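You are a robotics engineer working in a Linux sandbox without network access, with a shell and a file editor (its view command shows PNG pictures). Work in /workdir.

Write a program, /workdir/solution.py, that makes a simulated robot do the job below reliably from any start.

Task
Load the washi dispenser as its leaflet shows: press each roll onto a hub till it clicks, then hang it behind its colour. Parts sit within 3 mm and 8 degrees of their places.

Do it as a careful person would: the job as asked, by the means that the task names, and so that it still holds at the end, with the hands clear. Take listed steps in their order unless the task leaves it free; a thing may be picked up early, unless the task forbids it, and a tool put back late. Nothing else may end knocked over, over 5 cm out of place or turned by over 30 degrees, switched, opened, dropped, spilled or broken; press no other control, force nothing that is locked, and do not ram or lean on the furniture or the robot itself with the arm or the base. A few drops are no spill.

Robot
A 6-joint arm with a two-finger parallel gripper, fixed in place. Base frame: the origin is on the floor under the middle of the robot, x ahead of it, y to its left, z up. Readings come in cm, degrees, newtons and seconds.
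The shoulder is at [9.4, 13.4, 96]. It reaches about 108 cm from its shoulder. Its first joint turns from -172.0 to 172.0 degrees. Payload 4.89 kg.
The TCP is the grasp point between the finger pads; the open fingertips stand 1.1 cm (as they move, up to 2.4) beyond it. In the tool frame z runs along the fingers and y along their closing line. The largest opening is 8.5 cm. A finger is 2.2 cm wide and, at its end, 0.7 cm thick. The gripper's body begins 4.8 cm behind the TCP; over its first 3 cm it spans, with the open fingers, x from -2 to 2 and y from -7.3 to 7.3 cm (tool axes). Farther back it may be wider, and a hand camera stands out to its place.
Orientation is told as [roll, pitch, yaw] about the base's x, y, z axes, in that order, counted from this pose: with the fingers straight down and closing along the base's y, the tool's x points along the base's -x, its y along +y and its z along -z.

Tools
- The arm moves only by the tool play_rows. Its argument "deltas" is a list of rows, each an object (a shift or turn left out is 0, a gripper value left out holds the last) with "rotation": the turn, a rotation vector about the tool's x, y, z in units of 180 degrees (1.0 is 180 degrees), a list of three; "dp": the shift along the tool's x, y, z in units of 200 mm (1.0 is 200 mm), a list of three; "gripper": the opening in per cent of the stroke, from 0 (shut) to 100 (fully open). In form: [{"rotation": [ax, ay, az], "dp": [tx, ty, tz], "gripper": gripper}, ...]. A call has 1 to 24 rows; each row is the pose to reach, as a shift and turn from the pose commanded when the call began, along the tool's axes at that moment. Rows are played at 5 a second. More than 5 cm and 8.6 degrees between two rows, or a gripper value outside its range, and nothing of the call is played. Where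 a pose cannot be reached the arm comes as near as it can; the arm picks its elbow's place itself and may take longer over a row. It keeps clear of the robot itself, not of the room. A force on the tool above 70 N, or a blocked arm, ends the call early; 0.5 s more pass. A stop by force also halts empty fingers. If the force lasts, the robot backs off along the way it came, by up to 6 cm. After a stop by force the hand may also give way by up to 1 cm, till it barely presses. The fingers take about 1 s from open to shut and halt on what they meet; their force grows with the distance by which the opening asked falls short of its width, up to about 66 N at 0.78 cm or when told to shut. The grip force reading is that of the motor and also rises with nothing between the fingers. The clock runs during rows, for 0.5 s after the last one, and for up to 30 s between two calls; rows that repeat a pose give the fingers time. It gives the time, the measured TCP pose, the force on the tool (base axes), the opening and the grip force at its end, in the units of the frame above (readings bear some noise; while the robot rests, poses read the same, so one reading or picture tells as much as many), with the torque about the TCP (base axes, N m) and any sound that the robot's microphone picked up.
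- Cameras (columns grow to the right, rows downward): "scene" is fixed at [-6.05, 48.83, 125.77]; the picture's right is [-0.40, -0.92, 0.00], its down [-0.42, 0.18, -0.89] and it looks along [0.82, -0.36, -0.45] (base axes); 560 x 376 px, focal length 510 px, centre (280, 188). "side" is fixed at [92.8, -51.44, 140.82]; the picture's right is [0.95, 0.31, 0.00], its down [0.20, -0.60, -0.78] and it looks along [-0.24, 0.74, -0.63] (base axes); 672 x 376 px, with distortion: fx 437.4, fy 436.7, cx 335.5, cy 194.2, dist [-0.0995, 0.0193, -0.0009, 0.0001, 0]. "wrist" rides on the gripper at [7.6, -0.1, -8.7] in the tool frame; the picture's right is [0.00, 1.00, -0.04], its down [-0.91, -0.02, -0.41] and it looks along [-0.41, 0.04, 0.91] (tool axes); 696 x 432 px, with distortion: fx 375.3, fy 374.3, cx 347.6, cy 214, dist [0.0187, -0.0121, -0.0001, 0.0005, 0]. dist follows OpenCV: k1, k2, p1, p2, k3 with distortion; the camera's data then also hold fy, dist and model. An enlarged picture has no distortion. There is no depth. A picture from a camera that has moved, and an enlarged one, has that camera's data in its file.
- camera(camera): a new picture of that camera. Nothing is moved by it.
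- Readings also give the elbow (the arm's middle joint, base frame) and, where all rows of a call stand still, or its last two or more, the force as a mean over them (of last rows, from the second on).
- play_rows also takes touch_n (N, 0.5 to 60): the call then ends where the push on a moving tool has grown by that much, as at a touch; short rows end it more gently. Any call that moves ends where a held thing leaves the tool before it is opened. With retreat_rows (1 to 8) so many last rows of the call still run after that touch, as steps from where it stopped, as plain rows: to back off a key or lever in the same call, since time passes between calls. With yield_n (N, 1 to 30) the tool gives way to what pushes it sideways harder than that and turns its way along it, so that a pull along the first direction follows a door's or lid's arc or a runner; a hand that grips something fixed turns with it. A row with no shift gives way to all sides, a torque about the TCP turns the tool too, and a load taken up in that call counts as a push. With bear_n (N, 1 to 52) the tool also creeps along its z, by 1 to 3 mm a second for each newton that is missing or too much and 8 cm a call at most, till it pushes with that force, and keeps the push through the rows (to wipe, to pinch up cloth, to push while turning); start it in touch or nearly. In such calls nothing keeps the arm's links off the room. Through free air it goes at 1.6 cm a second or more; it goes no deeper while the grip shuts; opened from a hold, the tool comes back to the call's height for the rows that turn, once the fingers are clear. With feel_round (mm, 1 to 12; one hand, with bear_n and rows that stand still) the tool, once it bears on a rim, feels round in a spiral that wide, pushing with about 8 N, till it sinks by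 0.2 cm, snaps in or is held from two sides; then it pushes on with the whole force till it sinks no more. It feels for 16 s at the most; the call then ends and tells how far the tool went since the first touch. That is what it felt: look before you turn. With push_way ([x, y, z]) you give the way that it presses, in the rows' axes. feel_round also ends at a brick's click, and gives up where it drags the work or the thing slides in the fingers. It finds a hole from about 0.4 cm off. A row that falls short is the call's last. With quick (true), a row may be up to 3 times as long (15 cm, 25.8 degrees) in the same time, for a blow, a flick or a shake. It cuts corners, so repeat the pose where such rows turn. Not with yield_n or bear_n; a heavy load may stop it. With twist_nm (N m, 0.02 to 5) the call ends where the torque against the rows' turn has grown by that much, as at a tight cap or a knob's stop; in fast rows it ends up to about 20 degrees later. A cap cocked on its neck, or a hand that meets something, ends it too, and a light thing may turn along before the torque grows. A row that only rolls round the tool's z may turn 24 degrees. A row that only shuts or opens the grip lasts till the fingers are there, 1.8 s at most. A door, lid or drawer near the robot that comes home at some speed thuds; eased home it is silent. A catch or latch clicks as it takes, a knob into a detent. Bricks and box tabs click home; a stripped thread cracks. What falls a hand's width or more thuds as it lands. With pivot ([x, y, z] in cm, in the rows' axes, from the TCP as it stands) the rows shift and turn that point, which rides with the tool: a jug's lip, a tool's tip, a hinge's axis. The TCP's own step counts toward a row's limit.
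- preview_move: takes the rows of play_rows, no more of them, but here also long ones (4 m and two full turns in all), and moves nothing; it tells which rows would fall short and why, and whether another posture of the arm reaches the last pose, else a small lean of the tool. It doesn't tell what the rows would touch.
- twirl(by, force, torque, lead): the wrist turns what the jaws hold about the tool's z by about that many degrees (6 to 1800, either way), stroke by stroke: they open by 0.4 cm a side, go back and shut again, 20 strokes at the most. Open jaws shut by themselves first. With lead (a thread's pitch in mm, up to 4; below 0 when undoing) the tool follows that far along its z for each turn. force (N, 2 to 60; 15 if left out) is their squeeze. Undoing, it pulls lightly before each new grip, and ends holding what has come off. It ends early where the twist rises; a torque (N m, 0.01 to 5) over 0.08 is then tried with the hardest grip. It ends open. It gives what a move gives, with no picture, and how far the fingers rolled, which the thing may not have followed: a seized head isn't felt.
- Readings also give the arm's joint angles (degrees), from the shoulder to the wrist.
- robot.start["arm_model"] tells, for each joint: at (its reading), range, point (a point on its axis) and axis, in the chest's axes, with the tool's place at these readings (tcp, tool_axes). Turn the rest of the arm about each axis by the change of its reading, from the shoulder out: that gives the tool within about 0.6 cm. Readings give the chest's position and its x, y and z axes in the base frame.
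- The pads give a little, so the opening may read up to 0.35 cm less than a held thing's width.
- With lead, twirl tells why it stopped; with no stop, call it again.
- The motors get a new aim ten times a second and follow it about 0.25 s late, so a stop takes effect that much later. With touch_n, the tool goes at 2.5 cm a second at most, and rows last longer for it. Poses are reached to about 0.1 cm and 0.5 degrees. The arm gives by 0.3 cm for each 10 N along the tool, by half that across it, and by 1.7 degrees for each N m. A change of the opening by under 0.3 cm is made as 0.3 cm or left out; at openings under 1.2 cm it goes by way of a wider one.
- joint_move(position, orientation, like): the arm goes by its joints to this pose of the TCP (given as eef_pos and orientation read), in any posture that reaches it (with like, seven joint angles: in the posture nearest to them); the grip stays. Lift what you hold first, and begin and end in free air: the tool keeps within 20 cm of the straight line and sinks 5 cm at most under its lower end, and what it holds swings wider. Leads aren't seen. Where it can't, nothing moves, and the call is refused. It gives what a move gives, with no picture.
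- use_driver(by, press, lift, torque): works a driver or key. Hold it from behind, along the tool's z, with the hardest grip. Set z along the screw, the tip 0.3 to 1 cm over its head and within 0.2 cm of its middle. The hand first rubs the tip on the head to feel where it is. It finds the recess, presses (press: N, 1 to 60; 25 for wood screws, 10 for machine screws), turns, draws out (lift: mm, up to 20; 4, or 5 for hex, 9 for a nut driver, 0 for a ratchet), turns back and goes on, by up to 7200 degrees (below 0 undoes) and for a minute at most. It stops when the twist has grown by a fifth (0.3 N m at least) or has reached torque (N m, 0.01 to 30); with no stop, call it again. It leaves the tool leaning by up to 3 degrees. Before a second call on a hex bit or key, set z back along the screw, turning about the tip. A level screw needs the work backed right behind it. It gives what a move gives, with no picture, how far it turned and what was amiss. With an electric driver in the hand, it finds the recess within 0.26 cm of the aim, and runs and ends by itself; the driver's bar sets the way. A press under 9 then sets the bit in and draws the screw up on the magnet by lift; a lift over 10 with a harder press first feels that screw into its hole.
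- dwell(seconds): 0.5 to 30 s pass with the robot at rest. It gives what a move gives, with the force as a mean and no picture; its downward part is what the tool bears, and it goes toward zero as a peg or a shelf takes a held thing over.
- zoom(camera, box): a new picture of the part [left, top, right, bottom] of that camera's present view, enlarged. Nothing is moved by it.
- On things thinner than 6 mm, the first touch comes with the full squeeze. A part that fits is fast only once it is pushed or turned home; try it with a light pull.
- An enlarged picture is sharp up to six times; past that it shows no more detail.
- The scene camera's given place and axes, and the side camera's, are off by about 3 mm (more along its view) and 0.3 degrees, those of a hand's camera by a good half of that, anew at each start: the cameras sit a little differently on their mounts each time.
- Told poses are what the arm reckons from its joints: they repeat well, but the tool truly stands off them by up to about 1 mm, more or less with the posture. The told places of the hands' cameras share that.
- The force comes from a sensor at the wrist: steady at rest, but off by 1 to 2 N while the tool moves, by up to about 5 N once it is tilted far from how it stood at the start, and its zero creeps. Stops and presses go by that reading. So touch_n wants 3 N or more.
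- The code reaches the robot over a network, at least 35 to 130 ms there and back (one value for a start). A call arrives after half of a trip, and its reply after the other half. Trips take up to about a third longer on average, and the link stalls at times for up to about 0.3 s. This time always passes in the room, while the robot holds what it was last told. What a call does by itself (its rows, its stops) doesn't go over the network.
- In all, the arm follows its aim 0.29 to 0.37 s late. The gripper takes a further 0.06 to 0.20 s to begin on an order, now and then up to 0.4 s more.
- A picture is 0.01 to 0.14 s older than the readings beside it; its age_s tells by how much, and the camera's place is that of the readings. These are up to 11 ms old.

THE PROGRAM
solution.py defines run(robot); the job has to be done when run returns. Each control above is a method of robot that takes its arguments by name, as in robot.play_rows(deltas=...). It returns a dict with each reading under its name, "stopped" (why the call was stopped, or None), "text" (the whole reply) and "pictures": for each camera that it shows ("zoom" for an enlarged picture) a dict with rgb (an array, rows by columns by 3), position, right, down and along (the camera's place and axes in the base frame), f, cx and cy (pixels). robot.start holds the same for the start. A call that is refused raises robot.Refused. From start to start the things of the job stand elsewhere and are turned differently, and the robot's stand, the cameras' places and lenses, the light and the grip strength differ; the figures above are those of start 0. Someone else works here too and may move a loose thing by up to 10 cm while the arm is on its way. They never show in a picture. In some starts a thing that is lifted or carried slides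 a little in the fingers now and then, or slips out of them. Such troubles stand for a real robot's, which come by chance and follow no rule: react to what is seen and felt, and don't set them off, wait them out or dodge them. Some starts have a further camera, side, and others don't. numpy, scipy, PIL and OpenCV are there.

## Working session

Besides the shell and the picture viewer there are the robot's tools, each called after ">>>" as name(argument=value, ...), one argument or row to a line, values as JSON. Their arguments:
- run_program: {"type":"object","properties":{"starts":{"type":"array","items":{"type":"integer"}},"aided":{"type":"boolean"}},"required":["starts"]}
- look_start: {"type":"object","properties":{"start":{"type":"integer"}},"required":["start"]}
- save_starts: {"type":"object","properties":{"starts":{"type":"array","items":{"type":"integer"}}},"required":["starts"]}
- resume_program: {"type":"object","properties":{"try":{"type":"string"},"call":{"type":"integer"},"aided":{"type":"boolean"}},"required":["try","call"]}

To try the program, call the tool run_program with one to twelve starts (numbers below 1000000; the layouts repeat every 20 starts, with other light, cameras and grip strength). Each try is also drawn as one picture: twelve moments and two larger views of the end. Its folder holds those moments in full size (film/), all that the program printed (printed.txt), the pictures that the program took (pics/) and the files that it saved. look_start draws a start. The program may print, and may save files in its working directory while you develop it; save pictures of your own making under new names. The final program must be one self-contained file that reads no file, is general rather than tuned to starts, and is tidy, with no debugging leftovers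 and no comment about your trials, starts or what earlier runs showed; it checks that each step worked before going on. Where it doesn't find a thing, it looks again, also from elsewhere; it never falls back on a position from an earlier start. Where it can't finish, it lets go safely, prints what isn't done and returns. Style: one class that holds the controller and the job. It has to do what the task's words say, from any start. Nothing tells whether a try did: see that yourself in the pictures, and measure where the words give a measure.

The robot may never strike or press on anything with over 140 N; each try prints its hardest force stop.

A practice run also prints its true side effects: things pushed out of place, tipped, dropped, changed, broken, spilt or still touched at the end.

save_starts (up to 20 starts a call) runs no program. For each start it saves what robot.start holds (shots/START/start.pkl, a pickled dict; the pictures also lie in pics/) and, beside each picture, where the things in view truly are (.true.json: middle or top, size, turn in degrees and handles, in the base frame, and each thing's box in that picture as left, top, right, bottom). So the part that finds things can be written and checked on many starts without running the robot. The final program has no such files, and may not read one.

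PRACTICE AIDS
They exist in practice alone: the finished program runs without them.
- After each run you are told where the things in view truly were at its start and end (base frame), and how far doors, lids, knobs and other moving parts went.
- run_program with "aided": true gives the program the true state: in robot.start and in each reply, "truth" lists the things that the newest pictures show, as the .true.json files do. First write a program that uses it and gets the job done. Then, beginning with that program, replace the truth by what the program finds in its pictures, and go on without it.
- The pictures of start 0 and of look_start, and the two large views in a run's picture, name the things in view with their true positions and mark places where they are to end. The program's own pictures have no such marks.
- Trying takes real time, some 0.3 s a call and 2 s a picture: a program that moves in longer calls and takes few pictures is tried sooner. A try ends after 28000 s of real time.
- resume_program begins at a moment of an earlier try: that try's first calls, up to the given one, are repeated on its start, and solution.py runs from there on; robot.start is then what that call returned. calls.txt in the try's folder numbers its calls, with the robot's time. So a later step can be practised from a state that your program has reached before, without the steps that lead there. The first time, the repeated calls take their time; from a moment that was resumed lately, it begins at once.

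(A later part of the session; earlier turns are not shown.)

```bash
cd /workdir && sed -n 1,480p dev/main.py
```

```text
"""Load the washi dispenser: click each roll onto a hub, then hang it behind its colour.

Lengths are in cm, angles in degrees, forces in N. A pose is (position, matrix of tool axes).
A roll's place is (centre, axis); on a hub, the axis points from the flange to the dome.
"""
import itertools
import math
import re

import cv2
import numpy as np
from scipy import ndimage
from scipy.optimize import least_squares, minimize
from scipy.spatial import cKDTree
from scipy.spatial.transform import Rotation

# The kit's proportions. Its true size is measured, and kept as a factor in `scale`.
ROLL_RADIUS, CORE_RADIUS, ROLL_WIDTH = 2.35, 1.715, 1.46
FLANGE_RADIUS, FLANGE_THICKNESS, BARREL_RADIUS, HUB_LENGTH = 1.86, 0.19, 1.52, 2.88
BLOCK_SIDE, BLOCK_HEIGHT, HUB_SPACING = 14.05, 1.77, 8.27
PITCH, MARK_LENGTH, MARK_WIDTH, MARK_HEIGHT = 3.2, 1.545, 0.885, 3.36
AXLE_BACK, AXLE_HEIGHT, PRONG_HEIGHT = 5.28, 4.19, 5.4
HUES = {"red": 5.0, "orange": 33.0, "green": 103.0, "blue": -144.0}

PAD_HALF_WIDTH = 1.1
SIGHT = 14.0  # a line of sight this far inward of the fingers' direction passes a held roll
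GIVE = np.array([0.015, 0.015, 0.035])  # cm per N along the tool's axes
UP = np.array([0.0, 0.0, 1.0])
FINGERS_DOWN = np.diag([-1.0, 1.0, -1.0])
CORNERS = np.array(list(itertools.product((-1.0, 1.0), repeat=3)))


def unit(v):
    return v / np.maximum(np.linalg.norm(v, axis=-1, keepdims=True), 1e-12)


def about_y(angle):
    c, s = math.cos(math.radians(angle)), math.sin(math.radians(angle))
    return np.array([[c, 0, s], [0, 1, 0], [-s, 0, c]])


def about_z(angle):
    c, s = math.cos(math.radians(angle)), math.sin(math.radians(angle))
    return np.array([[c, -s, 0], [s, c, 0], [0, 0, 1]])


def bearing(v):
    return math.degrees(math.atan2(v[1], v[0]))


def angle_between(a, b):
    return math.degrees(math.acos(np.clip(unit(a) @ unit(b), -1, 1)))


def frame(axis):
    """Axes with z along `axis` and a level y."""
    y = unit(np.cross(UP, axis)) if abs(axis[2]) < 1 - 1e-9 else np.array([0.0, 1.0, 0.0])
    return np.column_stack([np.cross(y, axis), y, axis])


def spokes(axis, count):
    """Evenly spread unit vectors square to `axis`."""
    angles = np.arange(count) * 2 * np.pi / count
    return np.column_stack([np.cos(angles), np.sin(angles)]) @ frame(axis)[:, :2].T


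def lattice(xs, ys, zs):
    return np.stack(np.meshgrid(xs, ys, zs), axis=-1).reshape(-1, 3).astype(float)


def hue_weights(colour):
    """Weights on red, green and blue that respond to this colour and not to grey."""
    c, s = math.cos(math.radians(HUES[colour])), math.sin(math.radians(HUES[colour]))
    return c * np.array([1, -0.5, -0.5]) + s * np.array([0, 0.866, -0.866])


def shades(colour):
    """The shades to try for a roll: only its purity tells orange from wood."""
    return ["orange", "pure orange"] if colour == "orange" else [colour]


def chroma(rgb):
    """Complex colour: the angle is the hue, the length the saturation."""
    r, g, b = np.moveaxis(np.log(np.float32(rgb) + 8), -1, 0)
    return r - (g + b) / 2 + 0.866j * (g - b)


def sample(image, pixels):
    """Values of an image at a two-dimensional array of pixel positions; zero outside it."""
    return cv2.remap(image, np.float32(pixels), None, cv2.INTER_LINEAR)


def fingertip(opening):
    """How far the fingertips stand beyond the TCP."""
    return float(np.interp(opening, [0.0, 3.0, 4.6, 6.0, 8.5], [2.4, 2.37, 2.2, 1.9, 1.1]))


class WashiLoader:
    """The controller and the job. A step that did not work raises RuntimeError."""

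    def __init__(self, robot):
        self.robot = robot
        self.reply = robot.start
        self.aim = self.measured_pose()
        self.opening = robot.start["width"]
        self.read_arm_model()
        position, axes = self.aim
        picture = robot.start["pictures"]["wrist"]
        self.lens = (picture["position"] - position) @ axes
        self.lens_slant = angle_between(picture["along"], axes[:, 2])
        self.lens_error = np.zeros(6)
        self.gains = np.ones(3, np.float32)
        self.wood = 0.35
        self.scale = 1.0
        self.table = None
        self.dispenser = None    # middle of the row of colour marks, and its bearing
        self.order = []          # the marks from left to right, which is the leaflet's order
        self.block = None        # middle of the hub block's top, and its bearing
        self.hubs = []           # feet of the hubs that are still free
        self.rolls = {}
        self.lost = set()        # rolls that have to be looked for
        self.fallen = set()      # rolls that slipped and have not been taken up since
        self.on_hub = set()      # rolls that carry a hub
        self.clicked = dict.fromkeys(HUES, False)
        self.in_work = None
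        self.held = None
        self.in_hand = None      # the held roll's place in the tool frame
        self.boards = []         # corners of the leaflets
        self.clutter = np.zeros((0, 3))
        self.obstacles = cKDTree(self.clutter)
        self.barred = []         # poses at which the arm was hindered

    # ------------------------------------------------------------------ the arm's geometry

    def read_arm_model(self):
        """Link lengths and joint limits, from the arm model turned back to zero."""
        model = self.robot.start["arm_model"]
        self.joint_numbers = real = [i for i, (low, high) in enumerate(model["range"]) if high > low]
        points = np.array([model["point"][i] for i in real] + [model["tcp"]])
        axes = np.array([model["axis"][i] for i in real] + list(model["tool_axes"]))
        for k, i in enumerate(real):
            back = Rotation.from_rotvec(-model["at"][i] * unit(axes[k]), degrees=True)
            points[k + 1:] = points[k] + back.apply(points[k + 1:] - points[k])
            axes[k + 1:] = back.apply(axes[k + 1:])
        self.limits = np.array(model["range"])[real]
        self.shoulder = points[0] + self.robot.start["chest position"]
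        self.upper_arm, self.forearm = np.diff(points[1:4, 2])
        self.wrist_length = points[6, 0] - points[4, 0]
        self.side_offset = points[4, 1] - points[0, 1]
        self.hand_length = points[6, 1] - points[4, 1]
        self.zero_axes = np.round(axes[6:]).T

    def pose_of(self, q):
        swing, pitch = about_z(q[0]), about_y(q[1] + q[2] - q[3])
        wrist = (self.upper_arm * about_y(q[1])[:, 2] + self.forearm * about_y(q[1] + q[2])[:, 2]
                 + self.wrist_length * pitch[:, 0] + [0, self.side_offset, 0])
        roll = Rotation.from_euler("x", -q[4], degrees=True).as_matrix()
        axes = swing @ pitch @ roll @ about_y(q[5]) @ self.zero_axes
        return self.shoulder + swing @ wrist + self.hand_length * axes[:, 2], axes

    def joints_of(self, position, axes):
        """Joint angles with the elbow up, or None where the pose is out of reach."""
        wrist = position - self.hand_length * axes[:, 2] - self.shoulder
        radius = math.hypot(wrist[0], wrist[1])
        if radius < 1.5 * self.side_offset:
            return None
        swing = math.atan2(wrist[1], wrist[0]) - math.asin(self.side_offset / radius)
        m = about_z(-math.degrees(swing)) @ axes @ self.zero_axes.T
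        pitch = math.atan2(-m[0, 1], -m[2, 1])
        out = math.sqrt(radius ** 2 - self.side_offset ** 2) - self.wrist_length * math.cos(pitch)
        high = wrist[2] + self.wrist_length * math.sin(pitch)
        a, b = self.upper_arm, self.forearm
        bend = (out ** 2 + high ** 2 - a ** 2 - b ** 2) / (2 * a * b)
        if abs(bend) > 0.998:
            return None
        elbow = math.acos(bend)
        lift = math.atan2(out, high) - math.atan2(b * math.sin(elbow), a + b * bend)
        q = np.degrees([swing, lift, elbow, lift + elbow - pitch,
                        math.acos(max(-1, min(1, m[1, 1]))), math.atan2(-m[1, 0], m[1, 2])])
        return q if np.all(q > self.limits[:, 0]) and np.all(q < self.limits[:, 1]) else None

    def ease(self, q, position):
        """How far a posture is from the joints' ends and from the robot itself; 1 is comfortable."""
        elbow_to_mast = self.upper_arm * math.sin(math.radians(min(q[1], 0))) * math.cos(math.radians(q[0] - 40))
        return min(abs(q[:, None] - self.limits).min() / 2 - 0.5, (q[0] + 107) / 3, (elbow_to_mast + 13) / 2,
                   (q[2] - 10) / 4, (q[4] - 12) / 4, (142 - q[4]) / 4,
                   (np.linalg.norm((position - self.shoulder)[:2]) - 24) / 3)

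    def hand_boxes(self, opening):
        """Middles and half sizes of boxes round the hand; the first four are the fingers."""
        side, tip = opening / 2, fingertip(opening)
        paired = [((0, side + 0.35, tip - 1.95), (PAD_HALF_WIDTH, 0.35, 1.95)),
                  ((0, side + 1.05, tip - 2.25), (0.8, 0.35, 1.65)),
                  ((0, side + 1.6, tip - 5.3), (1.5, 1.9, 1.7))]
        boxes = [(np.multiply(middle, (1, sign, 1)), half) for middle, half in paired for sign in (1, -1)]
        boxes += [((0, 0, -6.9), (2.0, 7.3, 2.1)),
                  ((-4.4, 0, -9.9), (1.2, 3.0, 2.0)),
                  (self.lens + (0.5, 0, -1.0), (1.7, 1.7, 1.8))]
        return np.array([box[0] for box in boxes]), np.array([box[1] for box in boxes])

    def arm_spine(self, position, axes, q):
        """Points along the middle of the wrist and the forearm."""
        swing = about_z(q[0])
        across, ahead = swing[:, 1], swing @ about_y(q[1] + q[2] - q[3])[:, 0]
        wrist = position - self.hand_length * axes[:, 2]
        knee = wrist - self.wrist_length * ahead
        end = knee - self.side_offset * across
        links = [(position - 12 * axes[:, 2], wrist - 3 * axes[:, 2], 6), (wrist, knee - 3 * ahead, 5),
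                 (knee, end - 3 * across, 6), (end, end - self.forearm * swing @ about_y(q[1] + q[2])[:, 2], 11)]
        return np.vstack([np.linspace(*link) for link in links])

    # ------------------------------------------------------------------ keeping clear

    def map_obstacles(self, without=None):
        """Gather points on everything that stands on the table, bar the roll `without`."""
        s, parts = self.scale, [self.clutter]
        if self.dispenser is not None:
            along = np.linspace(-7, 7, 25)
            shape = [lattice(along, [-0.8, 0, 0.6], [2.4, MARK_HEIGHT]), lattice(along, np.linspace(1, 8.8, 9), 1.35)]
            faces = lattice(np.arange(-2, 3) * PITCH, [-0.54, 0, 0.54], 0).sum(axis=1)
            for height in np.linspace(1.9, PRONG_HEIGHT, 8):
                half = np.interp(height, [1.35, PRONG_HEIGHT], [2.05, 1.2])
                shape.append(lattice(faces, [AXLE_BACK - half, AXLE_BACK, AXLE_BACK + half], height))
            parts.append(self.on_dispenser(np.vstack(shape)))
        if self.block is not None:
            across = np.linspace(-0.5, 0.5, 15) * BLOCK_SIDE * s
            parts.append(self.block[:3] + lattice(across, across, -0.4) @ about_z(self.block[3]).T)
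        for foot in self.hubs:
            parts += [foot + s * (BARREL_RADIUS * spokes(UP, 16) + 1.6 * UP), [foot + 2.4 * s * UP]]
        for colour, (centre, axis) in self.rolls.items():
            if colour not in (without, self.held):
                parts.append(self.hull((centre, axis), 0))
                if colour in self.on_hub:
                    parts.append(centre + s * HUB_LENGTH * np.outer([0.5, -0.5], axis))
        self.obstacles = cKDTree(np.vstack(parts))

    def room(self, position, axes, opening, passing=False):
        """The robot's tightest gap as a share of a comfortable one; -inf where it can't reach."""
        q = self.joints_of(position, axes)
        if q is None:
            return -math.inf
        if any(np.linalg.norm(position - p) < 6 and np.trace(axes.T @ r) > 2.8 for p, r in self.barred):
            return -1.0
        if self.table is None:
            return self.ease(q, position)
        spine = self.arm_spine(position, axes, q)
        arm = min(self.obstacles.query(spine)[0].min(), spine[:, 2].min() - self.table) - 4.4
        middles, halves = self.hand_boxes(opening)
        wanted = [1.0 if passing else 0.35] * 4 + [1.2] * 5
        if passing and self.held:
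            centre, axis = self.in_hand
            extent = np.maximum(ROLL_RADIUS * np.sqrt(1 - axis.clip(-1, 1) ** 2) + ROLL_WIDTH / 2 * abs(axis), 1.4)
            middles, halves = np.vstack([middles, centre]), np.vstack([halves, self.scale * extent])
            wanted.append(1.0)
        gaps = position[2] + middles @ axes[2] - halves @ abs(axes[2]) - self.table
        if not passing:
            gaps[:4] += 0.4
        near = self.obstacles.data[self.obstacles.query_ball_point(position - 5 * axes[:, 2], 14)]
        if len(near):
            beyond = abs(((near - position) @ axes)[:, None] - middles) - halves
            apart = np.linalg.norm(beyond.clip(0), axis=2) + beyond.max(axis=2).clip(None, 0)
            gaps = np.minimum(gaps, apart.min(axis=0))
        return min(self.ease(q, position), arm / 2.5, (gaps / wanted).min())

    def sweep(self, start, goal, straight):
        """Poses from one to the other, the wrist turning within its limits; None if there are none."""
        ends = self.joints_of(*start), self.joints_of(*goal)
        if ends[0] is None or ends[1] is None:
            return None
        change = ends[1] - ends[0]
        count = math.ceil(max(np.linalg.norm(goal[0] - start[0]) / 2.5, abs(change).max() / 5, 1))
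        poses, last = [], ends[0]
        for share in np.arange(1, count + 1) / count:
            position, axes = self.pose_of(ends[0] + share * change)
            if straight:
                position = start[0] + share * (goal[0] - start[0])
                q = self.joints_of(position, axes)
                if q is None or abs(q - last).max() > 25 or q[2] > max(ends[0][2], ends[1][2], 145) + 1:
                    return None
                last = q
            poses.append((position, axes))
        return poses

    def route(self, goal):
        """The shortest way through free air to a pose, passing over everything low."""
        start, width, ways = self.aim, self.reply["width"], []
        for rise, straight in itertools.product((0, 4, 9, 16, 28), (True, False)):
            height = max(min(start[0][2], goal[0][2]), (self.table or 0) + 10.5) + rise
            first, last = [(p + UP * max(0, height - p[2]), axes) for p, axes in (start, goal)]
            middle = (first[0] + last[0]) / 2
            inward = middle + 12 * unit((self.shoulder - middle) * (1, 1, 0))
            for via in ([], [(first[0], last[1])], [(last[0], first[1])], [(inward, first[1]), (inward, last[1])]):
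                stops = [start, first, *via, last, goal]
                legs = [self.sweep(a, b, straight) for a, b in zip(stops, stops[1:])]
                if all(legs):
                    strays = self.held is not None and (len(via) > 1 or not straight)
                    ways.append((sum(map(len, legs)) + 40 * strays, sum(legs, [])))
        at_start, at_goal = (0.9 * self.room(*end, width, True) - 0.1 for end in (start, goal))
        best, most = None, 0.3
        for _, poses in sorted(ways, key=lambda way: way[0]):
            least = math.inf
            for i, pose in enumerate(poses):
                room = self.room(*pose, width, True)
                if room < min(1.2, at_start + 0.1 * i, at_goal + 0.1 * (len(poses) - 1 - i)):
                    least = min(least, room)
                if least < most:
                    break
            if least == math.inf:
                return poses
            if least > most:
                best, most = poses, least
        if best is None:
            raise RuntimeError("no free way for the arm")
        return best

    # ------------------------------------------------------------------ moving

    def measured_pose(self):
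        turn = Rotation.from_euler("xyz", self.reply["orientation"], degrees=True)
        return np.array(self.reply["eef_pos"], float), turn.as_matrix() @ FINGERS_DOWN

    def check_reach(self, rows, poses):
        short = re.search(r"fall short: row (\d+)", self.robot.preview_move(deltas=rows)["text"])
        if short:
            self.barred.append(poses[int(short[1]) - 1])
            raise RuntimeError("the arm would get in its own way")

    def play(self, poses, **stops):
        """Play poses as rows. Tells whether a touch ended them."""
        for first in range(0, len(poses), 22):
            part, (origin, axes) = poses[first:first + 22], self.aim
            rows = [{"dp": ((p - origin) @ axes / 20).tolist(),
                     "rotation": (Rotation.from_matrix(axes.T @ r).as_rotvec() / np.pi).tolist(),
                     "gripper": float(min(100, self.opening / 8.5 * 100))} for p, r in part]
            if len(poses) > 4:
                self.check_reach(rows, part)
            self.reply = self.robot.play_rows(deltas=rows, **stops)
            text, stopped = self.reply["text"], self.reply["stopped"]
            for sound in re.findall("heard.*(snap|pop)", text):
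                self.clicked[self.in_work] = sound == "snap"
            short = "out of reach" in text
            self.aim = self.measured_pose() if stopped or short else part[-1]
            if self.held and self.reply["width"] < 1.6 * ROLL_RADIUS * self.scale:
                centre, axis = self.held_place()
                self.rolls[self.held] = self.at_height(centre, ROLL_RADIUS), axis
                self.fallen.add(self.held)
                self.held = None
                raise RuntimeError("the roll slipped from the fingers")
            if stopped and stops:
                return True
            if stopped or short:
                self.barred.append(self.aim)
                raise RuntimeError(stopped or "the arm fell short of its aim")
        return False

    def follow(self, poses, step=4.0, rest=2, **stops):
        """Go along a string of poses, at most `step` a row, easing in and out."""
        poses = [self.aim] + poses
        turns = [Rotation.from_matrix(a[1].T @ b[1]).as_rotvec(degrees=True) for a, b in zip(poses, poses[1:])]
        shifts = [b[0] - a[0] for a, b in zip(poses, poses[1:])]
        costs = [max(np.linalg.norm(d) / step, np.linalg.norm(t) / 8, 1e-9) for d, t in zip(shifts, turns)]
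        marks = np.concatenate([[0], np.cumsum(costs)])
        speeds = np.array([0.4] + [1.0] * math.ceil(marks[-1] - 0.8) + [0.4])
        rows = []
        for at in np.interp(np.cumsum(speeds) / speeds.sum() * marks[-1], marks, np.arange(len(marks))):
            i = min(int(at), len(costs) - 1)
            turn = Rotation.from_rotvec((at - i) * turns[i], degrees=True).as_matrix()
            rows.append((poses[i][0] + (at - i) * shifts[i], poses[i][1] @ turn))
        return self.play(rows + rows[-1:] * rest, **stops)

    def shift(self, by, **how):
        return self.follow([(self.aim[0] + by, self.aim[1])], **how)

    def travel(self, goal):
        if self.room(*self.aim, self.reply["width"], True) < -0.5:
            self.shift(7 * UP, step=1.5)
        self.follow(self.route(goal))
        self.aim = self.measured_pose()

    def settle_at(self, goal):
        """A short move through free air, repeated till the tool really is there."""
        for _ in range(3):
            self.follow([goal], step=2.0)
            self.aim = self.measured_pose()
            if np.linalg.norm(self.aim[0] - goal[0]) < 0.03:
                break

    def grip(self, opening):
        self.opening = opening
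        self.play([self.aim] * 2)

    # ------------------------------------------------------------------ pictures

    def camera_pose(self, view, error=None):
        error = self.lens_error if error is None else error
        axes = np.column_stack([view["right"], view["down"], view["along"]])
        return view["position"] + axes @ error[:3], axes @ cv2.Rodrigues(np.radians(error[3:]))[0]

    def project(self, view, points, error=None):
        eye, axes = self.camera_pose(view, error)
        local = (points - eye) @ axes
        x, y = np.moveaxis(local[..., :2] / local[..., 2:].clip(0.3), -1, 0)
        k1, k2, p1, p2, k3 = view.get("dist", np.zeros(5))
        r2 = (x * x + y * y).clip(0, 2)
        radial = 1 + r2 * (k1 + r2 * (k2 + r2 * k3))
        u = x * radial + 2 * p1 * x * y + p2 * (r2 + 2 * x * x)
        v = y * radial + 2 * p2 * x * y + p1 * (r2 + 2 * y * y)
        return np.stack([view["cx"] + view["f"] * u, view["cy"] + view.get("fy", view["f"]) * v], axis=-1) - 0.5

    def rays(self, view, pixels):
        matrix = np.array([[view["f"], 0, view["cx"]], [0, view.get("fy", view["f"]), view["cy"]], [0, 0, 1]])
        flat = cv2.undistortPoints(np.float64(pixels).reshape(-1, 1, 2) + 0.5, matrix, view.get("dist"))[:, 0]
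        return unit(np.column_stack([flat, np.ones(len(flat))]) @ self.camera_pose(view)[1].T)

    def silhouette(self, view, bodies):
        """Mask of the pixels that these convex bodies cover."""
        mask = np.zeros(view["rgb"].shape[:2], np.uint8)
        for points in bodies:
            cv2.fillConvexPoly(mask, cv2.convexHull(np.int32(self.project(view, points).round())), 1)
        return mask

    def unhidden(self, view, also=()):
        """Mask of the pixels that show neither the hand nor these other bodies."""
        return np.float32(1 - self.silhouette(view, [*view["hand"], *also]))

    def look(self):
        position, axes = self.measured_pose()
        middles, halves = self.hand_boxes(self.reply["width"])
        hand = [position + (m + CORNERS * (h + 0.1)) @ axes.T for m, h in zip(middles[:7], halves)]
        return dict(self.robot.camera(camera="wrist")["pictures"]["wrist"], hand=hand)

    def enlarge(self, view, points):
        """An enlarged picture of these points, in the colours of the plain one."""
        size = np.array(view["rgb"].shape[1::-1])
        pixels = self.project(view, points).clip(0, size)
        share = np.clip((np.ptp(pixels, axis=0) / size).max() + 0.05, 1 / 6, 1)
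        corner = np.clip((pixels.min(axis=0) + pixels.max(axis=0) - share * size) / 2, 0, size - share * size)
        left, top, right, bottom = (int(v) for v in (*corner, *(corner + share * size)))
        close = self.robot.zoom(camera="wrist", box=[left, top, right, bottom])["pictures"]["zoom"]
        tint = view["rgb"][top:bottom, left:right].mean(axis=(0, 1)) / close["rgb"].mean(axis=(0, 1))
        return dict(close, rgb=np.float32(close["rgb"] * tint), hand=view["hand"])

    def likeness(self, view, shade):
        """How much each pixel looks like a roll's colour, like "pure orange", "wood" or "dark"."""
        rgb = cv2.GaussianBlur(view["rgb"] * self.gains, (0, 0), 0.7)
        if shade == "dark":
            return -np.log(rgb[..., 0] + 8)
        tone = chroma(rgb)
        hue = HUES.get(shade, HUES["orange"])
        span = 45 if shade in ("green", "blue") else 20
        least = {"pure orange": 2.0, "orange": 1.2, "red": 0.8}.get(shade, 0.35) * self.wood
        off = abs(np.angle(tone * np.exp(-1j * math.radians(hue)), deg=True))
        return np.float32((2 - 2 * off / span).clip(0, 1) * ((abs(tone) - least) / (0.5 * self.wood)).clip(0, 1))

    def spots(self, views, shade, centre, axis, reach, inside, outside):
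        """Places on a plane, best first, where a shade fills one band of radii but not the others."""
        cell = max(0.1, reach / 250, inside[1] / 20)
        border = max(band[1] for band in outside)
        line = np.arange(-round((reach + border) / cell), round((reach + border) / cell) + 1) * cell
        plane = (centre + lattice(line, line, 0) @ frame(axis).T).reshape(len(line), len(line), 3)
        near = line[abs(line) <= border]
        radii = np.hypot(*np.meshgrid(near, near))
        kernels = [np.float32((radii >= low) & (radii <= high)) for low, high in (inside, *outside)]
        total, count = 0.0, 0.0
        for view in views:
            pixels = self.project(view, plane)
            seen = np.float32(sample(self.unhidden(view, self.boards if reach > 3 else ()), pixels) > 0.99)
            values = sample(self.likeness(view, shade), pixels) * seen
            shares = [cv2.filter2D(seen, -1, k / k.sum()) for k in kernels]
            means = [cv2.filter2D(values, -1, k / k.sum()) / share.clip(0.01) for k, share in zip(kernels, shares)]
            usable = (shares[0] > 0.6) & (np.min(shares, axis=0) > 0.3)
            total, count = total + usable * (means[0] - np.sum(means[1:], axis=0)), count + usable
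        score = total / np.maximum(count, min(2, len(views))) * (np.hypot(*np.meshgrid(line, line)) <= reach)
        peaks = (score == ndimage.maximum_filter(score, int(2 * inside[1] / cell) + 3)) & (score > 0.1)
        return sorted(zip(score[peaks], plane[peaks]), key=lambda spot: -spot[0])[:8]

    def trace_edges(self, view, points, outward, along, weights, reach, error):
        """For each outline point, where the weighted colour falls most steeply outward."""
        offsets = np.linspace(-reach, reach, 41)
        pixels = self.project(view, points[:, None] + offsets[:, None] * outward[:, None], error)
```

```bash
cd /workdir && sed -n 480,900p dev/main.py
```

```text
        pixels = self.project(view, points[:, None] + offsets[:, None] * outward[:, None], error)
        image = cv2.GaussianBlur(view["rgb"] * self.gains, (0, 0), 1.2)
        colours = sample(image, pixels)
        profile = (colours * weights[:, None]).sum(axis=2)
        fall = -ndimage.gaussian_filter1d(profile, 1.5, axis=1, order=1, mode="nearest")
        seen = ndimage.minimum_filter1d(sample(self.unhidden(view), pixels), 5, axis=1) > 0.99
        rows, peak = np.arange(len(points)), (fall * seen)[:, 1:-1].argmax(axis=1) + 1
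        before, at, after = (fall[rows, peak + k] for k in (-1, 0, 1))
        part = (0.5 * (before - after) / np.minimum(before - 2 * at + after, -1e-6)).clip(-1, 1)
        found = pixels[rows, peak] + part[:, None] * (pixels[rows, peak + 1] - pixels[rows, peak])
        tangent = unit(self.project(view, points + 0.02 * along, error) - pixels[:, 20])
        drop = profile[rows, (peak - 8).clip(0)] - profile[rows, (peak + 8).clip(0, 40)]
        per_cm = view["f"] / np.linalg.norm(points.mean(axis=0) - view["position"])
        normal = np.column_stack([-tangent[:, 1], tangent[:, 0]]) / per_cm
        return found, normal, seen[:, 20] & (drop > (0.1 * colours.mean(axis=(1, 2))).clip(1, 6)), seen[:, 20]

    def fit_outline(self, views, outline, weights, guess, spread, reaches, error_of=lambda x: None):
        """Fit an outline's parameters to edges. Gives them, and the share of the outline that agrees."""
        x = guess

        def misses(trial):
            points = outline(trial)[0]
            return np.concatenate([((self.project(view, points, error_of(trial)) - found) * normal).sum(axis=1)[good]
                                   for view, (found, normal, good, _) in zip(views, edges)])

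        def costs(trial):
            miss = misses(trial)
            return np.concatenate([miss / np.sqrt(1 + (miss * 8 / reach) ** 2) / 0.02, (trial - guess) / spread])

        for reach in reaches:
            edges = [self.trace_edges(view, *outline(x), weights, reach, error_of(x)) for view in views]
            x = least_squares(costs, x, x_scale=spread, max_nfev=30).x
        in_view = max(sum(edge[3].sum() for edge in edges), 0.4 * len(weights) * len(views))
        return x, (abs(misses(x)) < 0.04).sum() / in_view

    # ------------------------------------------------------------------ finding things

    def on_dispenser(self, points):
        """Base-frame places of points given along the marks, behind them and over the table."""
        return self.dispenser[:3] + self.scale * (points - MARK_HEIGHT * UP) @ about_z(self.dispenser[3]).T

    def slot(self, colour):
        along = (self.order.index(colour) - 1.5) * PITCH
        return self.on_dispenser(np.array([along, AXLE_BACK, AXLE_HEIGHT])), about_z(self.dispenser[3])[:, 0]

    def seat(self, foot):
        return foot + self.scale * (FLANGE_THICKNESS + ROLL_WIDTH / 2) * UP, UP

    def at_height(self, point, height):
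        return np.array([point[0], point[1], self.table + self.scale * height])

    def balance_colours(self, views):
        """Take the bright, pale bulk of the pictures as grey."""
        pixels = np.vstack([view["rgb"][::6, ::6].reshape(-1, 3) for view in views])
        pale = pixels[(abs(chroma(pixels)) < 0.35) & (pixels.min(axis=1) > 70) & (pixels.max(axis=1) < 240)]
        if len(pale):
            self.gains = np.float32(np.median(pale.mean(axis=1, keepdims=True) / pale, axis=0))

    def find_table(self, views):
        """The table's height: that at which the views agree best on a square of dark hubs."""
        best = (0.45, None)
        for z in self.shoulder[2] - np.arange(10, 32, 1.0):
            centre = np.array([self.shoulder[0] + 25, 0, z])
            spots = self.spots(views, "dark", centre, UP, 65, (0, 1.5), [(2.3, 2.9)])
            for group in itertools.combinations(spots, 4):
                points = np.array([spot[1] for spot in group])
                sides = np.sort([np.linalg.norm(a - b) for a, b in itertools.combinations(points, 2)])
                score = np.mean([spot[0] for spot in group])
                if np.allclose(sides, HUB_SPACING * np.sqrt([1, 1, 1, 1, 2, 2]), rtol=0.13) and score > best[0]:
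                    best = (score, points.mean(axis=0), sides[:4].mean() / HUB_SPACING)
        if best[1] is None:
            return None
        _, middle, self.scale = best
        self.table = middle[2] - self.scale * BLOCK_HEIGHT
        patch = (self.at_height(middle, BLOCK_HEIGHT) + 1.5 * spokes(UP, 12))[None]
        tones = [abs(chroma(sample(view["rgb"] * self.gains, self.project(view, patch)))) for view in views
                 if sample(self.unhidden(view), self.project(view, patch)).min() > 0.99]
        if tones:
            self.wood = float(np.median(tones))
        return middle

    def find_hubs(self, views, near):
        """Find the hub block and the free hubs on it."""
        s = self.scale
        top = self.at_height(near, BLOCK_HEIGHT)
        dark = self.spots(views, "dark", top + 0.6 * UP, UP, 22, (0, 1.5 * s), [(2.3 * s, 2.9 * s)])
        for score, middle in self.spots(views, "wood", top, UP, 16, (0, 7 * s), [(9 * s, 11 * s)]):
            feet = [point - 0.6 * UP for strength, point in dark
                    if strength > 0.45 and abs(np.linalg.norm((point - middle)[:2]) - s * HUB_SPACING / 2 ** 0.5) < 1.8]
            free = [foot for foot in feet if all(np.linalg.norm(foot - centre) > 2.5 or colour == self.held
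                                                 for colour, (centre, _) in self.rolls.items())]
            if score > 0.25 and feet:
                middle = np.mean(feet, axis=0) if len(feet) == 4 else middle
                self.block, self.hubs = np.append(middle, bearing(feet[0] - middle) + 45), free
                return True
        return False

    def find_dispenser(self, views, near, reach):
        """Find the row of four colour marks, and the order of the colours."""
        centre = self.at_height(near, MARK_HEIGHT)
        spots = [[(score, point, colour) for score, point in self.spots(views, colour, centre, UP, reach, (0, 0.5), [(1.1, 1.6)])]
                 for colour in HUES]
        steps, best = np.arange(4) - 1.5, (0.6,)
        for group in itertools.product(*spots):
            group = sorted(group, key=lambda spot, way=group[1][1] - group[0][1]: spot[1] @ way)
            scores, points, colours = zip(*group)
            middle, step = np.mean(points, axis=0), steps @ points / (steps @ steps)
            crooked = abs(middle + np.outer(steps, step) - points).max()
            if crooked < 0.5 and abs(np.linalg.norm(step) / (PITCH * self.scale) - 1) < 0.1 and sum(scores) > best[0]:
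                best = (sum(scores), middle, step, list(colours))
        if len(best) == 1:
            return False
        _, middle, step, colours = best
        if not self.order:
            self.order = colours[::max((1, -1), key=lambda way: self.ribbing(views, middle, way * step))]
        if self.order not in (colours, colours[::-1]):
            return False
        self.dispenser = np.append(middle, bearing(step if self.order == colours else -step))
        return True

    def ribbing(self, views, middle, step):
        """How strongly the pictures show the edges of uprights behind marks that are `step` apart."""
        grid = lattice(np.linspace(-2, 2, 81), np.linspace(1.2, 2.1, 10), 0)[:, :2].reshape(10, 81, 2)
        patch, strengths = middle + grid @ np.array([step, np.cross(UP, step)]), [0.0]
        for view in views:
            pixels = self.project(view, patch)
            if sample(self.unhidden(view), pixels).min() > 0.99:
                edges = abs(np.diff(sample(self.likeness(view, "dark"), pixels).mean(axis=0)))
                strengths.append(edges.reshape(4, -1).sum(axis=1).min())
        return np.percentile(strengths, 70)

    def roll_spots(self, views, colour, face, axis, reach):
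        s = self.scale
        return self.spots(views, colour, face, axis, reach, (1.8 * s, 2.3 * s), [(0, 1.3 * s), (2.8 * s, 3.3 * s)])

    def find_flat_roll(self, views, colour, near, reach):
        for score, face in self.roll_spots(views, colour, self.at_height(near, ROLL_WIDTH), UP, reach)[:1]:
            if score > 0.3:
                self.rolls[colour] = self.at_height(face, ROLL_WIDTH / 2), UP
                return True
        return False

    def find_clutter(self, views):
        """Triangulate whatever stands up from the table; tall clusters become flat boards."""
        sift, matcher = cv2.SIFT_create(contrastThreshold=0.025), cv2.BFMatcher()
        features = [sift.detectAndCompute(cv2.cvtColor(view["rgb"], cv2.COLOR_RGB2GRAY),
                                          1 - self.silhouette(view, view["hand"])) for view in views]
        points = [np.zeros((0, 3))]
        for (a, (keys_a, looks_a)), (b, (keys_b, looks_b)) in itertools.combinations(zip(views, features), 2):
            base = b["position"] - a["position"]
            if not 6 < np.linalg.norm(base) < 30 or min(len(keys_a), len(keys_b)) < 2:
                continue
            pairs = [m for m, rival in matcher.knnMatch(looks_a, looks_b, k=2) if m.distance < 0.75 * rival.distance]
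            if not pairs:
                continue
            ray_a = self.rays(a, [keys_a[m.queryIdx].pt for m in pairs])
            ray_b = self.rays(b, [keys_b[m.trainIdx].pt for m in pairs])
            normal = np.cross(ray_a, ray_b)
            depth = (np.cross(base, ray_b) * normal).sum(axis=1) / (normal ** 2).sum(axis=1).clip(1e-9)
            meet = (abs(unit(normal) @ base) < 0.25) & (depth > 15) & (depth < 100)
            points.append((self.camera_pose(a)[0] + depth[:, None] * ray_a)[meet])
        points = np.vstack(points)
        points = points[(points[:, 2] > self.table + 0.8) & (points[:, 2] < self.table + 36)]
        points = points[cKDTree(points).query_ball_point(points, 2.0, return_length=True) >= 4]
        self.boards, faces = [], []
        while (board := self.fit_board(points[points[:, 2] > self.table + 7])) is not None:
            across, upward = np.linspace(0, 1, 35), np.linspace(0, 1, 25)
            face = board[0] + lattice(across, upward, 0)[:, :2] @ (board[1:3] - board[0])
            stand = [np.linspace(top, self.at_height(2 * top - foot, 0), 20)
                     for foot, top in zip(np.linspace(*board[:2], 20)[1:-1], np.linspace(*board[2:], 20)[1:-1])]
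            points = points[cKDTree(face).query(points)[0] > 2.5]
            self.boards.append(board)
            faces += [face, *stand]
        low = points[points[:, 2] < self.table + 7]
        low = np.unique(np.round(low / 0.4), axis=0) * 0.4
        self.clutter = np.vstack([*faces, *(low + 0.6 * side for side in spokes(UP, 4))])

    def fit_board(self, points):
        """Corners of the largest leaning board among these points, feet first; None if there is none."""
        if len(points) < 25:
            return None
        tree, random, on = cKDTree(points), np.random.default_rng(0), points[:0]
        for seed in points[random.integers(len(points), size=300)]:
            a, b = points[random.choice(tree.query_ball_point(seed, 15), 2)]
            normal = unit(np.cross(a - seed, b - seed))
            if 0.1 < abs(normal[2]) < 0.8:
                flat = points[abs((points - seed) @ normal) < 0.5]
                along = (flat - seed) @ frame(normal)[:, 1]
                line = np.sort(along)
                gaps = line[1:][np.diff(line) > 9]
                flat = flat[np.searchsorted(gaps, along, "right") == np.searchsorted(gaps, 0, "right")]
                on = max(on, flat, key=len)
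        if len(on) < 25:
            return None
        middle = on.mean(axis=0)
        normal = np.linalg.svd(on - middle, full_matrices=False)[2][2]
        downhill, level, _ = frame(normal).T
        sides, slopes = (on - middle) @ level, (on - middle) @ downhill
        foot = (self.table - middle[2]) / min(downhill[2], -0.5)
        return np.array([middle + slope * downhill + side * level
                         for slope in (foot, slopes.min() - 2.5) for side in (sides.min() - 2, sides.max() + 2)])

    def marks_outline(self, x):
        """Edge points of the marks, with their normals and tangents, for (place, bearing, scale)."""
        long_sides = lattice(np.linspace(-0.28, 0.28, 4) * MARK_LENGTH, [-MARK_WIDTH / 2, MARK_WIDTH / 2], 0)
        short_sides = lattice([-MARK_LENGTH / 2, MARK_LENGTH / 2], np.linspace(-0.18, 0.18, 4) * MARK_WIDTH, 0)
        points = np.vstack([np.vstack([long_sides, short_sides]) + (i * PITCH, 0, 0) for i in np.arange(4) - 1.5])
        outward = np.tile(np.sign(np.vstack([long_sides * (0, 1, 0), short_sides * (1, 0, 0)])), (4, 1))
        turn = about_z(x[3]).T
        return x[:3] + x[4] * points @ turn, outward @ turn, np.cross(UP, outward @ turn)

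    def marks_weights(self):
        return np.repeat([hue_weights(colour) for colour in self.order], 16, axis=0)

    def measure_dispenser(self, view, height_spread=0.05):
        """Refine the dispenser's place. Gives the enlarged picture, or None if the marks aren't there."""
        guess = np.append(self.dispenser, self.scale)
        close = self.enlarge(view, self.on_dispenser(lattice([-6.2, 6.2], [-1, 1], MARK_HEIGHT)))
        x, agreed = self.fit_outline([close], self.marks_outline, self.marks_weights(), guess,
                                     np.array([1, 1, height_spread, 10, 1e-5]), (0.8, 0.4, 0.15))
        if agreed < 0.45:
            return None
        self.dispenser = x[:4]
        return close

    def measure_hub(self, view, foot):
        """The exact place of the hub near `foot`, from the rim of its flange; None if there is none."""
        s = self.scale
        spots = self.spots([view], "dark", foot + 0.6 * UP, UP, 2.0, (0, 1.5 * s), [(2.3 * s, 2.9 * s)])
        rim = spokes(UP, 72)
        facing = rim @ unit((view["position"] - foot) * (1, 1, 0))
        rim, facing = rim[facing > -0.25], facing[facing > -0.25]
        shape = s * (FLANGE_RADIUS * rim + np.outer(facing < 0, FLANGE_THICKNESS * UP))
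        for guess in [foot] + [point - 0.6 * UP for _, point in spots[:1]]:
            x, agreed = self.fit_outline([view], lambda x: (x + shape, rim, np.cross(UP, rim)),
                                         np.tile([-1.0, 0, 0], (len(rim), 1)), guess, np.array([1, 1, 0.001]),
                                         (0.7, 0.3, 0.15))
            if agreed > 0.6:
                return x
        return None

    def face_in_view(self, view, place):
        centre, axis = place
        return centre + self.scale * ROLL_WIDTH / 2 * np.sign((view["position"] - centre) @ axis) * axis

    def fit_face(self, views, colour, place, loose):
        """Fit the rims of the face in view. Unless the roll is `loose`, the face stays in its plane."""
        (centre, axis), s, eye = place, self.scale, views[0]["position"]
        side = np.sign((eye - centre) @ axis)
        flanged = colour in self.on_hub and side < 0
        axes = frame(side * axis)
        ring = spokes(UP, 60)
        facing = ring @ unit((eye - centre) @ axes)
        outer = ring[facing < 0.1]
        inner = ring * (FLANGE_RADIUS if flanged else CORE_RADIUS) + np.outer(flanged * (facing < 0), FLANGE_THICKNESS * UP)
        shape = s * (np.vstack([inner, ROLL_RADIUS * outer]) + ROLL_WIDTH / 2 * UP)
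        outward = np.vstack([-ring, outer])

        def turned(x):
            return axes @ cv2.Rodrigues(np.radians([x[3], x[4], 0]))[0]

        def outline(x):
            turn = turned(x).T
            return centre + axes @ x[:3] + shape @ turn, outward @ turn, np.cross(UP, outward) @ turn

        spread = np.array([1, 1, 1, 15, 15] if loose else [1, 1, 0.01, 0.1, 0.1])
        x, agreed = self.fit_outline(views, outline, np.tile(hue_weights(colour), (len(shape), 1)),
                                     np.zeros(5), spread, (0.5, 0.3, 0.2, 0.12))
        return (centre + axes @ x[:3], side * turned(x)[:, 2]), agreed

    def measure_roll(self, views, colour, guesses, loose):
        """A roll's exact place, from guesses with the likeliest first; None if it isn't there."""
        best, most = None, 0.6
        for rank, (centre, axis) in enumerate(guesses):
            face = self.face_in_view(views[0], (centre, axis))
            for point in [spot[1] for spot in self.roll_spots(views[:1], colour, face, axis, 2.0)[:1]] + [face]:
                place, agreed = self.fit_face(views, colour, (centre + point - face, axis), loose)
                if agreed > 0.9:
                    return place
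                if agreed - 0.01 * rank > most:
                    best, most = place, agreed - 0.01 * rank
        return best

    def held_place(self):
        position, axes = self.measured_pose()
        return position + axes @ self.in_hand[0], axes @ self.in_hand[1]

    def hull(self, place, margin):
        """Points on the two rims of a roll that is larger by `margin` on all sides."""
        centre, axis = place
        rim = centre + (self.scale * ROLL_RADIUS + margin) * spokes(axis, 24)
        return np.vstack([rim + side * (self.scale * ROLL_WIDTH / 2 + margin) * axis for side in (1, -1)])

    def shows_dome(self, view, place):
        """Whether the face in view shows the pale card core with a dark hub in it."""
        radii = np.arange(0.5, 1.8, 0.04)
        rings = self.face_in_view(view, place) + self.scale * radii[:, None, None] * spokes(place[1], 36)
        light = sample(np.float32(view["rgb"]), self.project(view, rings)).min(axis=2) + 5
        self.ratio = np.median(light[radii > 1.45].max(axis=0)) / np.median(light[radii < 1.35])
        return self.ratio > 1.55

    def measure_held(self, view):
        """See how the roll sits in the fingers now."""
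        position, axes = self.measured_pose()
        centre, _ = self.held_place()
        close = self.enlarge(view, self.hull(self.held_place(), 0.6))
        guesses = [(centre, axes @ about_y(turn) @ self.in_hand[1]) for turn in (0, -15, 15, -30, 30, -45, 45)]
        place = self.measure_roll([close], self.held, guesses, loose=True)
        if place is None:
            raise RuntimeError("can't make out the roll in the fingers")
        self.in_hand = (place[0] - position) @ axes, place[1] @ axes

    def fit_body(self, views, shade, centre, axes):
        """The place at which a whole roll best covers a shade in the views; None if the match is poor."""
        maps = []
        for view in views:
            size = 2 * int(0.25 * view["f"] / np.linalg.norm(view["position"] - centre)) + 1
            filled = cv2.morphologyEx(self.likeness(view, shade), cv2.MORPH_CLOSE, np.ones((size, size)))
            maps.append(cv2.GaussianBlur((filled - 0.4) * self.unhidden(view), (0, 0), size / 5))
        ring, wall = spokes(UP, 36), ROLL_RADIUS - CORE_RADIUS
        bands = [(ROLL_RADIUS, height * ROLL_WIDTH / 8, ring, ROLL_WIDTH / 4) for height in (-3, -1, 1, 3)]
        bands += [(CORE_RADIUS + share * wall, side * ROLL_WIDTH / 2, np.tile(side * UP, (36, 1)), wall / 2)
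                  for side in (1, -1) for share in (0.25, 0.75)]
        shape = self.scale * np.vstack([radius * ring + height * UP for radius, height, _, _ in bands])
        normals = np.vstack([band[2] for band in bands])
        areas = np.repeat([radius * width for radius, _, _, width in bands], 36)

        def uncovered(x, mean=False):
            turn = frame(unit(x[3:])).T
            points, total, area = x[:3] + shape @ turn, 0.0, 0.0
            for view, values in zip(views, maps):
                shown = areas * (normals @ turn * unit(view["position"] - points)).sum(axis=1).clip(0)
                total, area = total - shown @ sample(values, self.project(view, points[None]))[0], area + shown.sum()
            return total / area if mean else total + (np.linalg.norm(x[3:]) - 2) ** 2

        starts = sorted((np.append(centre, 2 * axis) for axis in axes), key=uncovered)[:5]
        fits = [minimize(uncovered, x, method="Nelder-Mead",
                         options={"initial_simplex": x + 0.6 * np.eye(7, 6), "xatol": 0.02, "fatol": 0.1}) for x in starts]
        x = min(fits, key=lambda fit: fit.fun).x
        place = x[:3], unit(x[3:])
        around = [values[self.silhouette(view, [self.hull(place, 1.2)]) > self.silhouette(view, [self.hull(place, 0.4)])]
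                  for view, values in zip(views, maps)]
        self.cover = -uncovered(x, mean=True), np.concatenate([[0], *around]).mean()
        return place if self.cover[0] > 0.2 and self.cover[1] < -0.2 else None

    # ------------------------------------------------------------------ looking round

    def scan(self, headings, radius, tilt):
        """Pictures from an arc round the robot, high over everything on the table."""
        views = []
        for heading in sorted(headings, reverse=bool(bearing(self.aim[0] - self.shoulder) > np.mean(headings))):
            axes = about_z(heading) @ about_y(self.lens_slant - tilt) @ FINGERS_DOWN
            position = self.shoulder + about_z(heading) @ (radius, 0, 28) - axes @ self.lens
            if self.room(position, axes, self.reply["width"], True) > 1.2:
                self.travel((position, axes))
                views.append(self.look())
        return views

    def viewpoint(self, target, distance, tilt, heading, aside):
        """A free pose from which the camera sees a point, as nearly as may be from the wished side."""
        changes = itertools.product(range(-180, 180, 15), range(-30, 51, 10), (0, 6, 12, 20))
        for swing, lean, back in sorted(changes, key=lambda c: abs(c[0]) / 3 + abs(c[1]) + 2 * c[2]):
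            axes = about_z(heading + swing) @ about_y(SIGHT - tilt - lean) @ FINGERS_DOWN
            eye = target - (distance + back) * axes @ about_y(-SIGHT)[:, 2] + aside * axes[:, 1]
            position = eye - axes @ self.lens
            line = np.linspace(eye, target + 9 * unit(eye - target), 10)
            if self.room(position, axes, self.reply["width"], True) > 1.4 and self.obstacles.query(line)[0].min() > 2:
                return position, axes
        raise RuntimeError("no free place to look from")

    def look_at(self, target, distance=22.0, tilt=10.0, turn=0.0, aside=0.0):
        self.map_obstacles()
        self.travel(self.viewpoint(target, distance, tilt, bearing(target - self.shoulder) + turn, aside))
        return self.look()

    def survey(self):
        """Find the table, the kit and whatever else stands about."""
        self.opening = 8.5
        self.shift(max(0, self.shoulder[2] + 19 - self.aim[0][2]) * UP)
        views = []
        for headings, radius in ((range(-70, 51, 20), 40), (range(-120, 121, 20), 48)):
            views += self.scan(headings, radius, 18)
            self.balance_colours(views)
            block = self.find_table(views)
            if block is None:
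                continue
            views += self.scan(bearing(block - self.shoulder) + np.arange(-52, 53, 13), radius + 18, 30)
            self.find_clutter(views)
            self.order = []
            if self.find_hubs(views, block) and self.find_dispenser(views, block, 50) and self.calibrate():
                break
        else:
            raise RuntimeError("the hubs and the dispenser were not found")
        self.find_clutter(views)
        self.find_hubs(views, block)
        self.lost = {colour for colour in self.order if not self.find_flat_roll(views, colour, self.dispenser, 60)}
        clutter, self.clutter = self.clutter, self.clutter[:0]
        self.map_obstacles()
        self.clutter = clutter[self.obstacles.query(clutter)[0] > 2.2]

    def calibrate(self):
        """From the marks seen from all round: the kit's size, the table's height and the camera's offsets."""
        views = []
        for stand in ((26, 5, 0, 11), (26, 5, 0, -11), (19, 25, -160), (19, 30, -80), (17, 5, 0), (19, 30, 10),
                      (19, 25, 100)):
            view = self.look_at(self.dispenser[:3], *stand)
            before = self.dispenser
            close = self.find_dispenser([view], before, 18) and self.measure_dispenser(view, 0.5)
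            if np.linalg.norm((self.dispenser - before)[:2]) > 1.5:
                views = []
            if close:
                views.append(close)
        if len(views) < 3:
            return False
        guess = np.concatenate([self.dispenser, [self.scale], np.zeros(6)])
        spread = np.array([2, 2, 2, 10, 0.05, 0.1, 0.1, 0.25, 0.1, 0.1, 0.1])
        x, agreed = self.fit_outline(views, self.marks_outline, self.marks_weights(), guess, spread,
                                     (0.8, 0.5, 0.3, 0.15, 0.15), lambda x: x[5:])
        if agreed < 0.6:
            return False
        self.dispenser, self.scale, self.lens_error = x[:4], x[4], x[5:]
```

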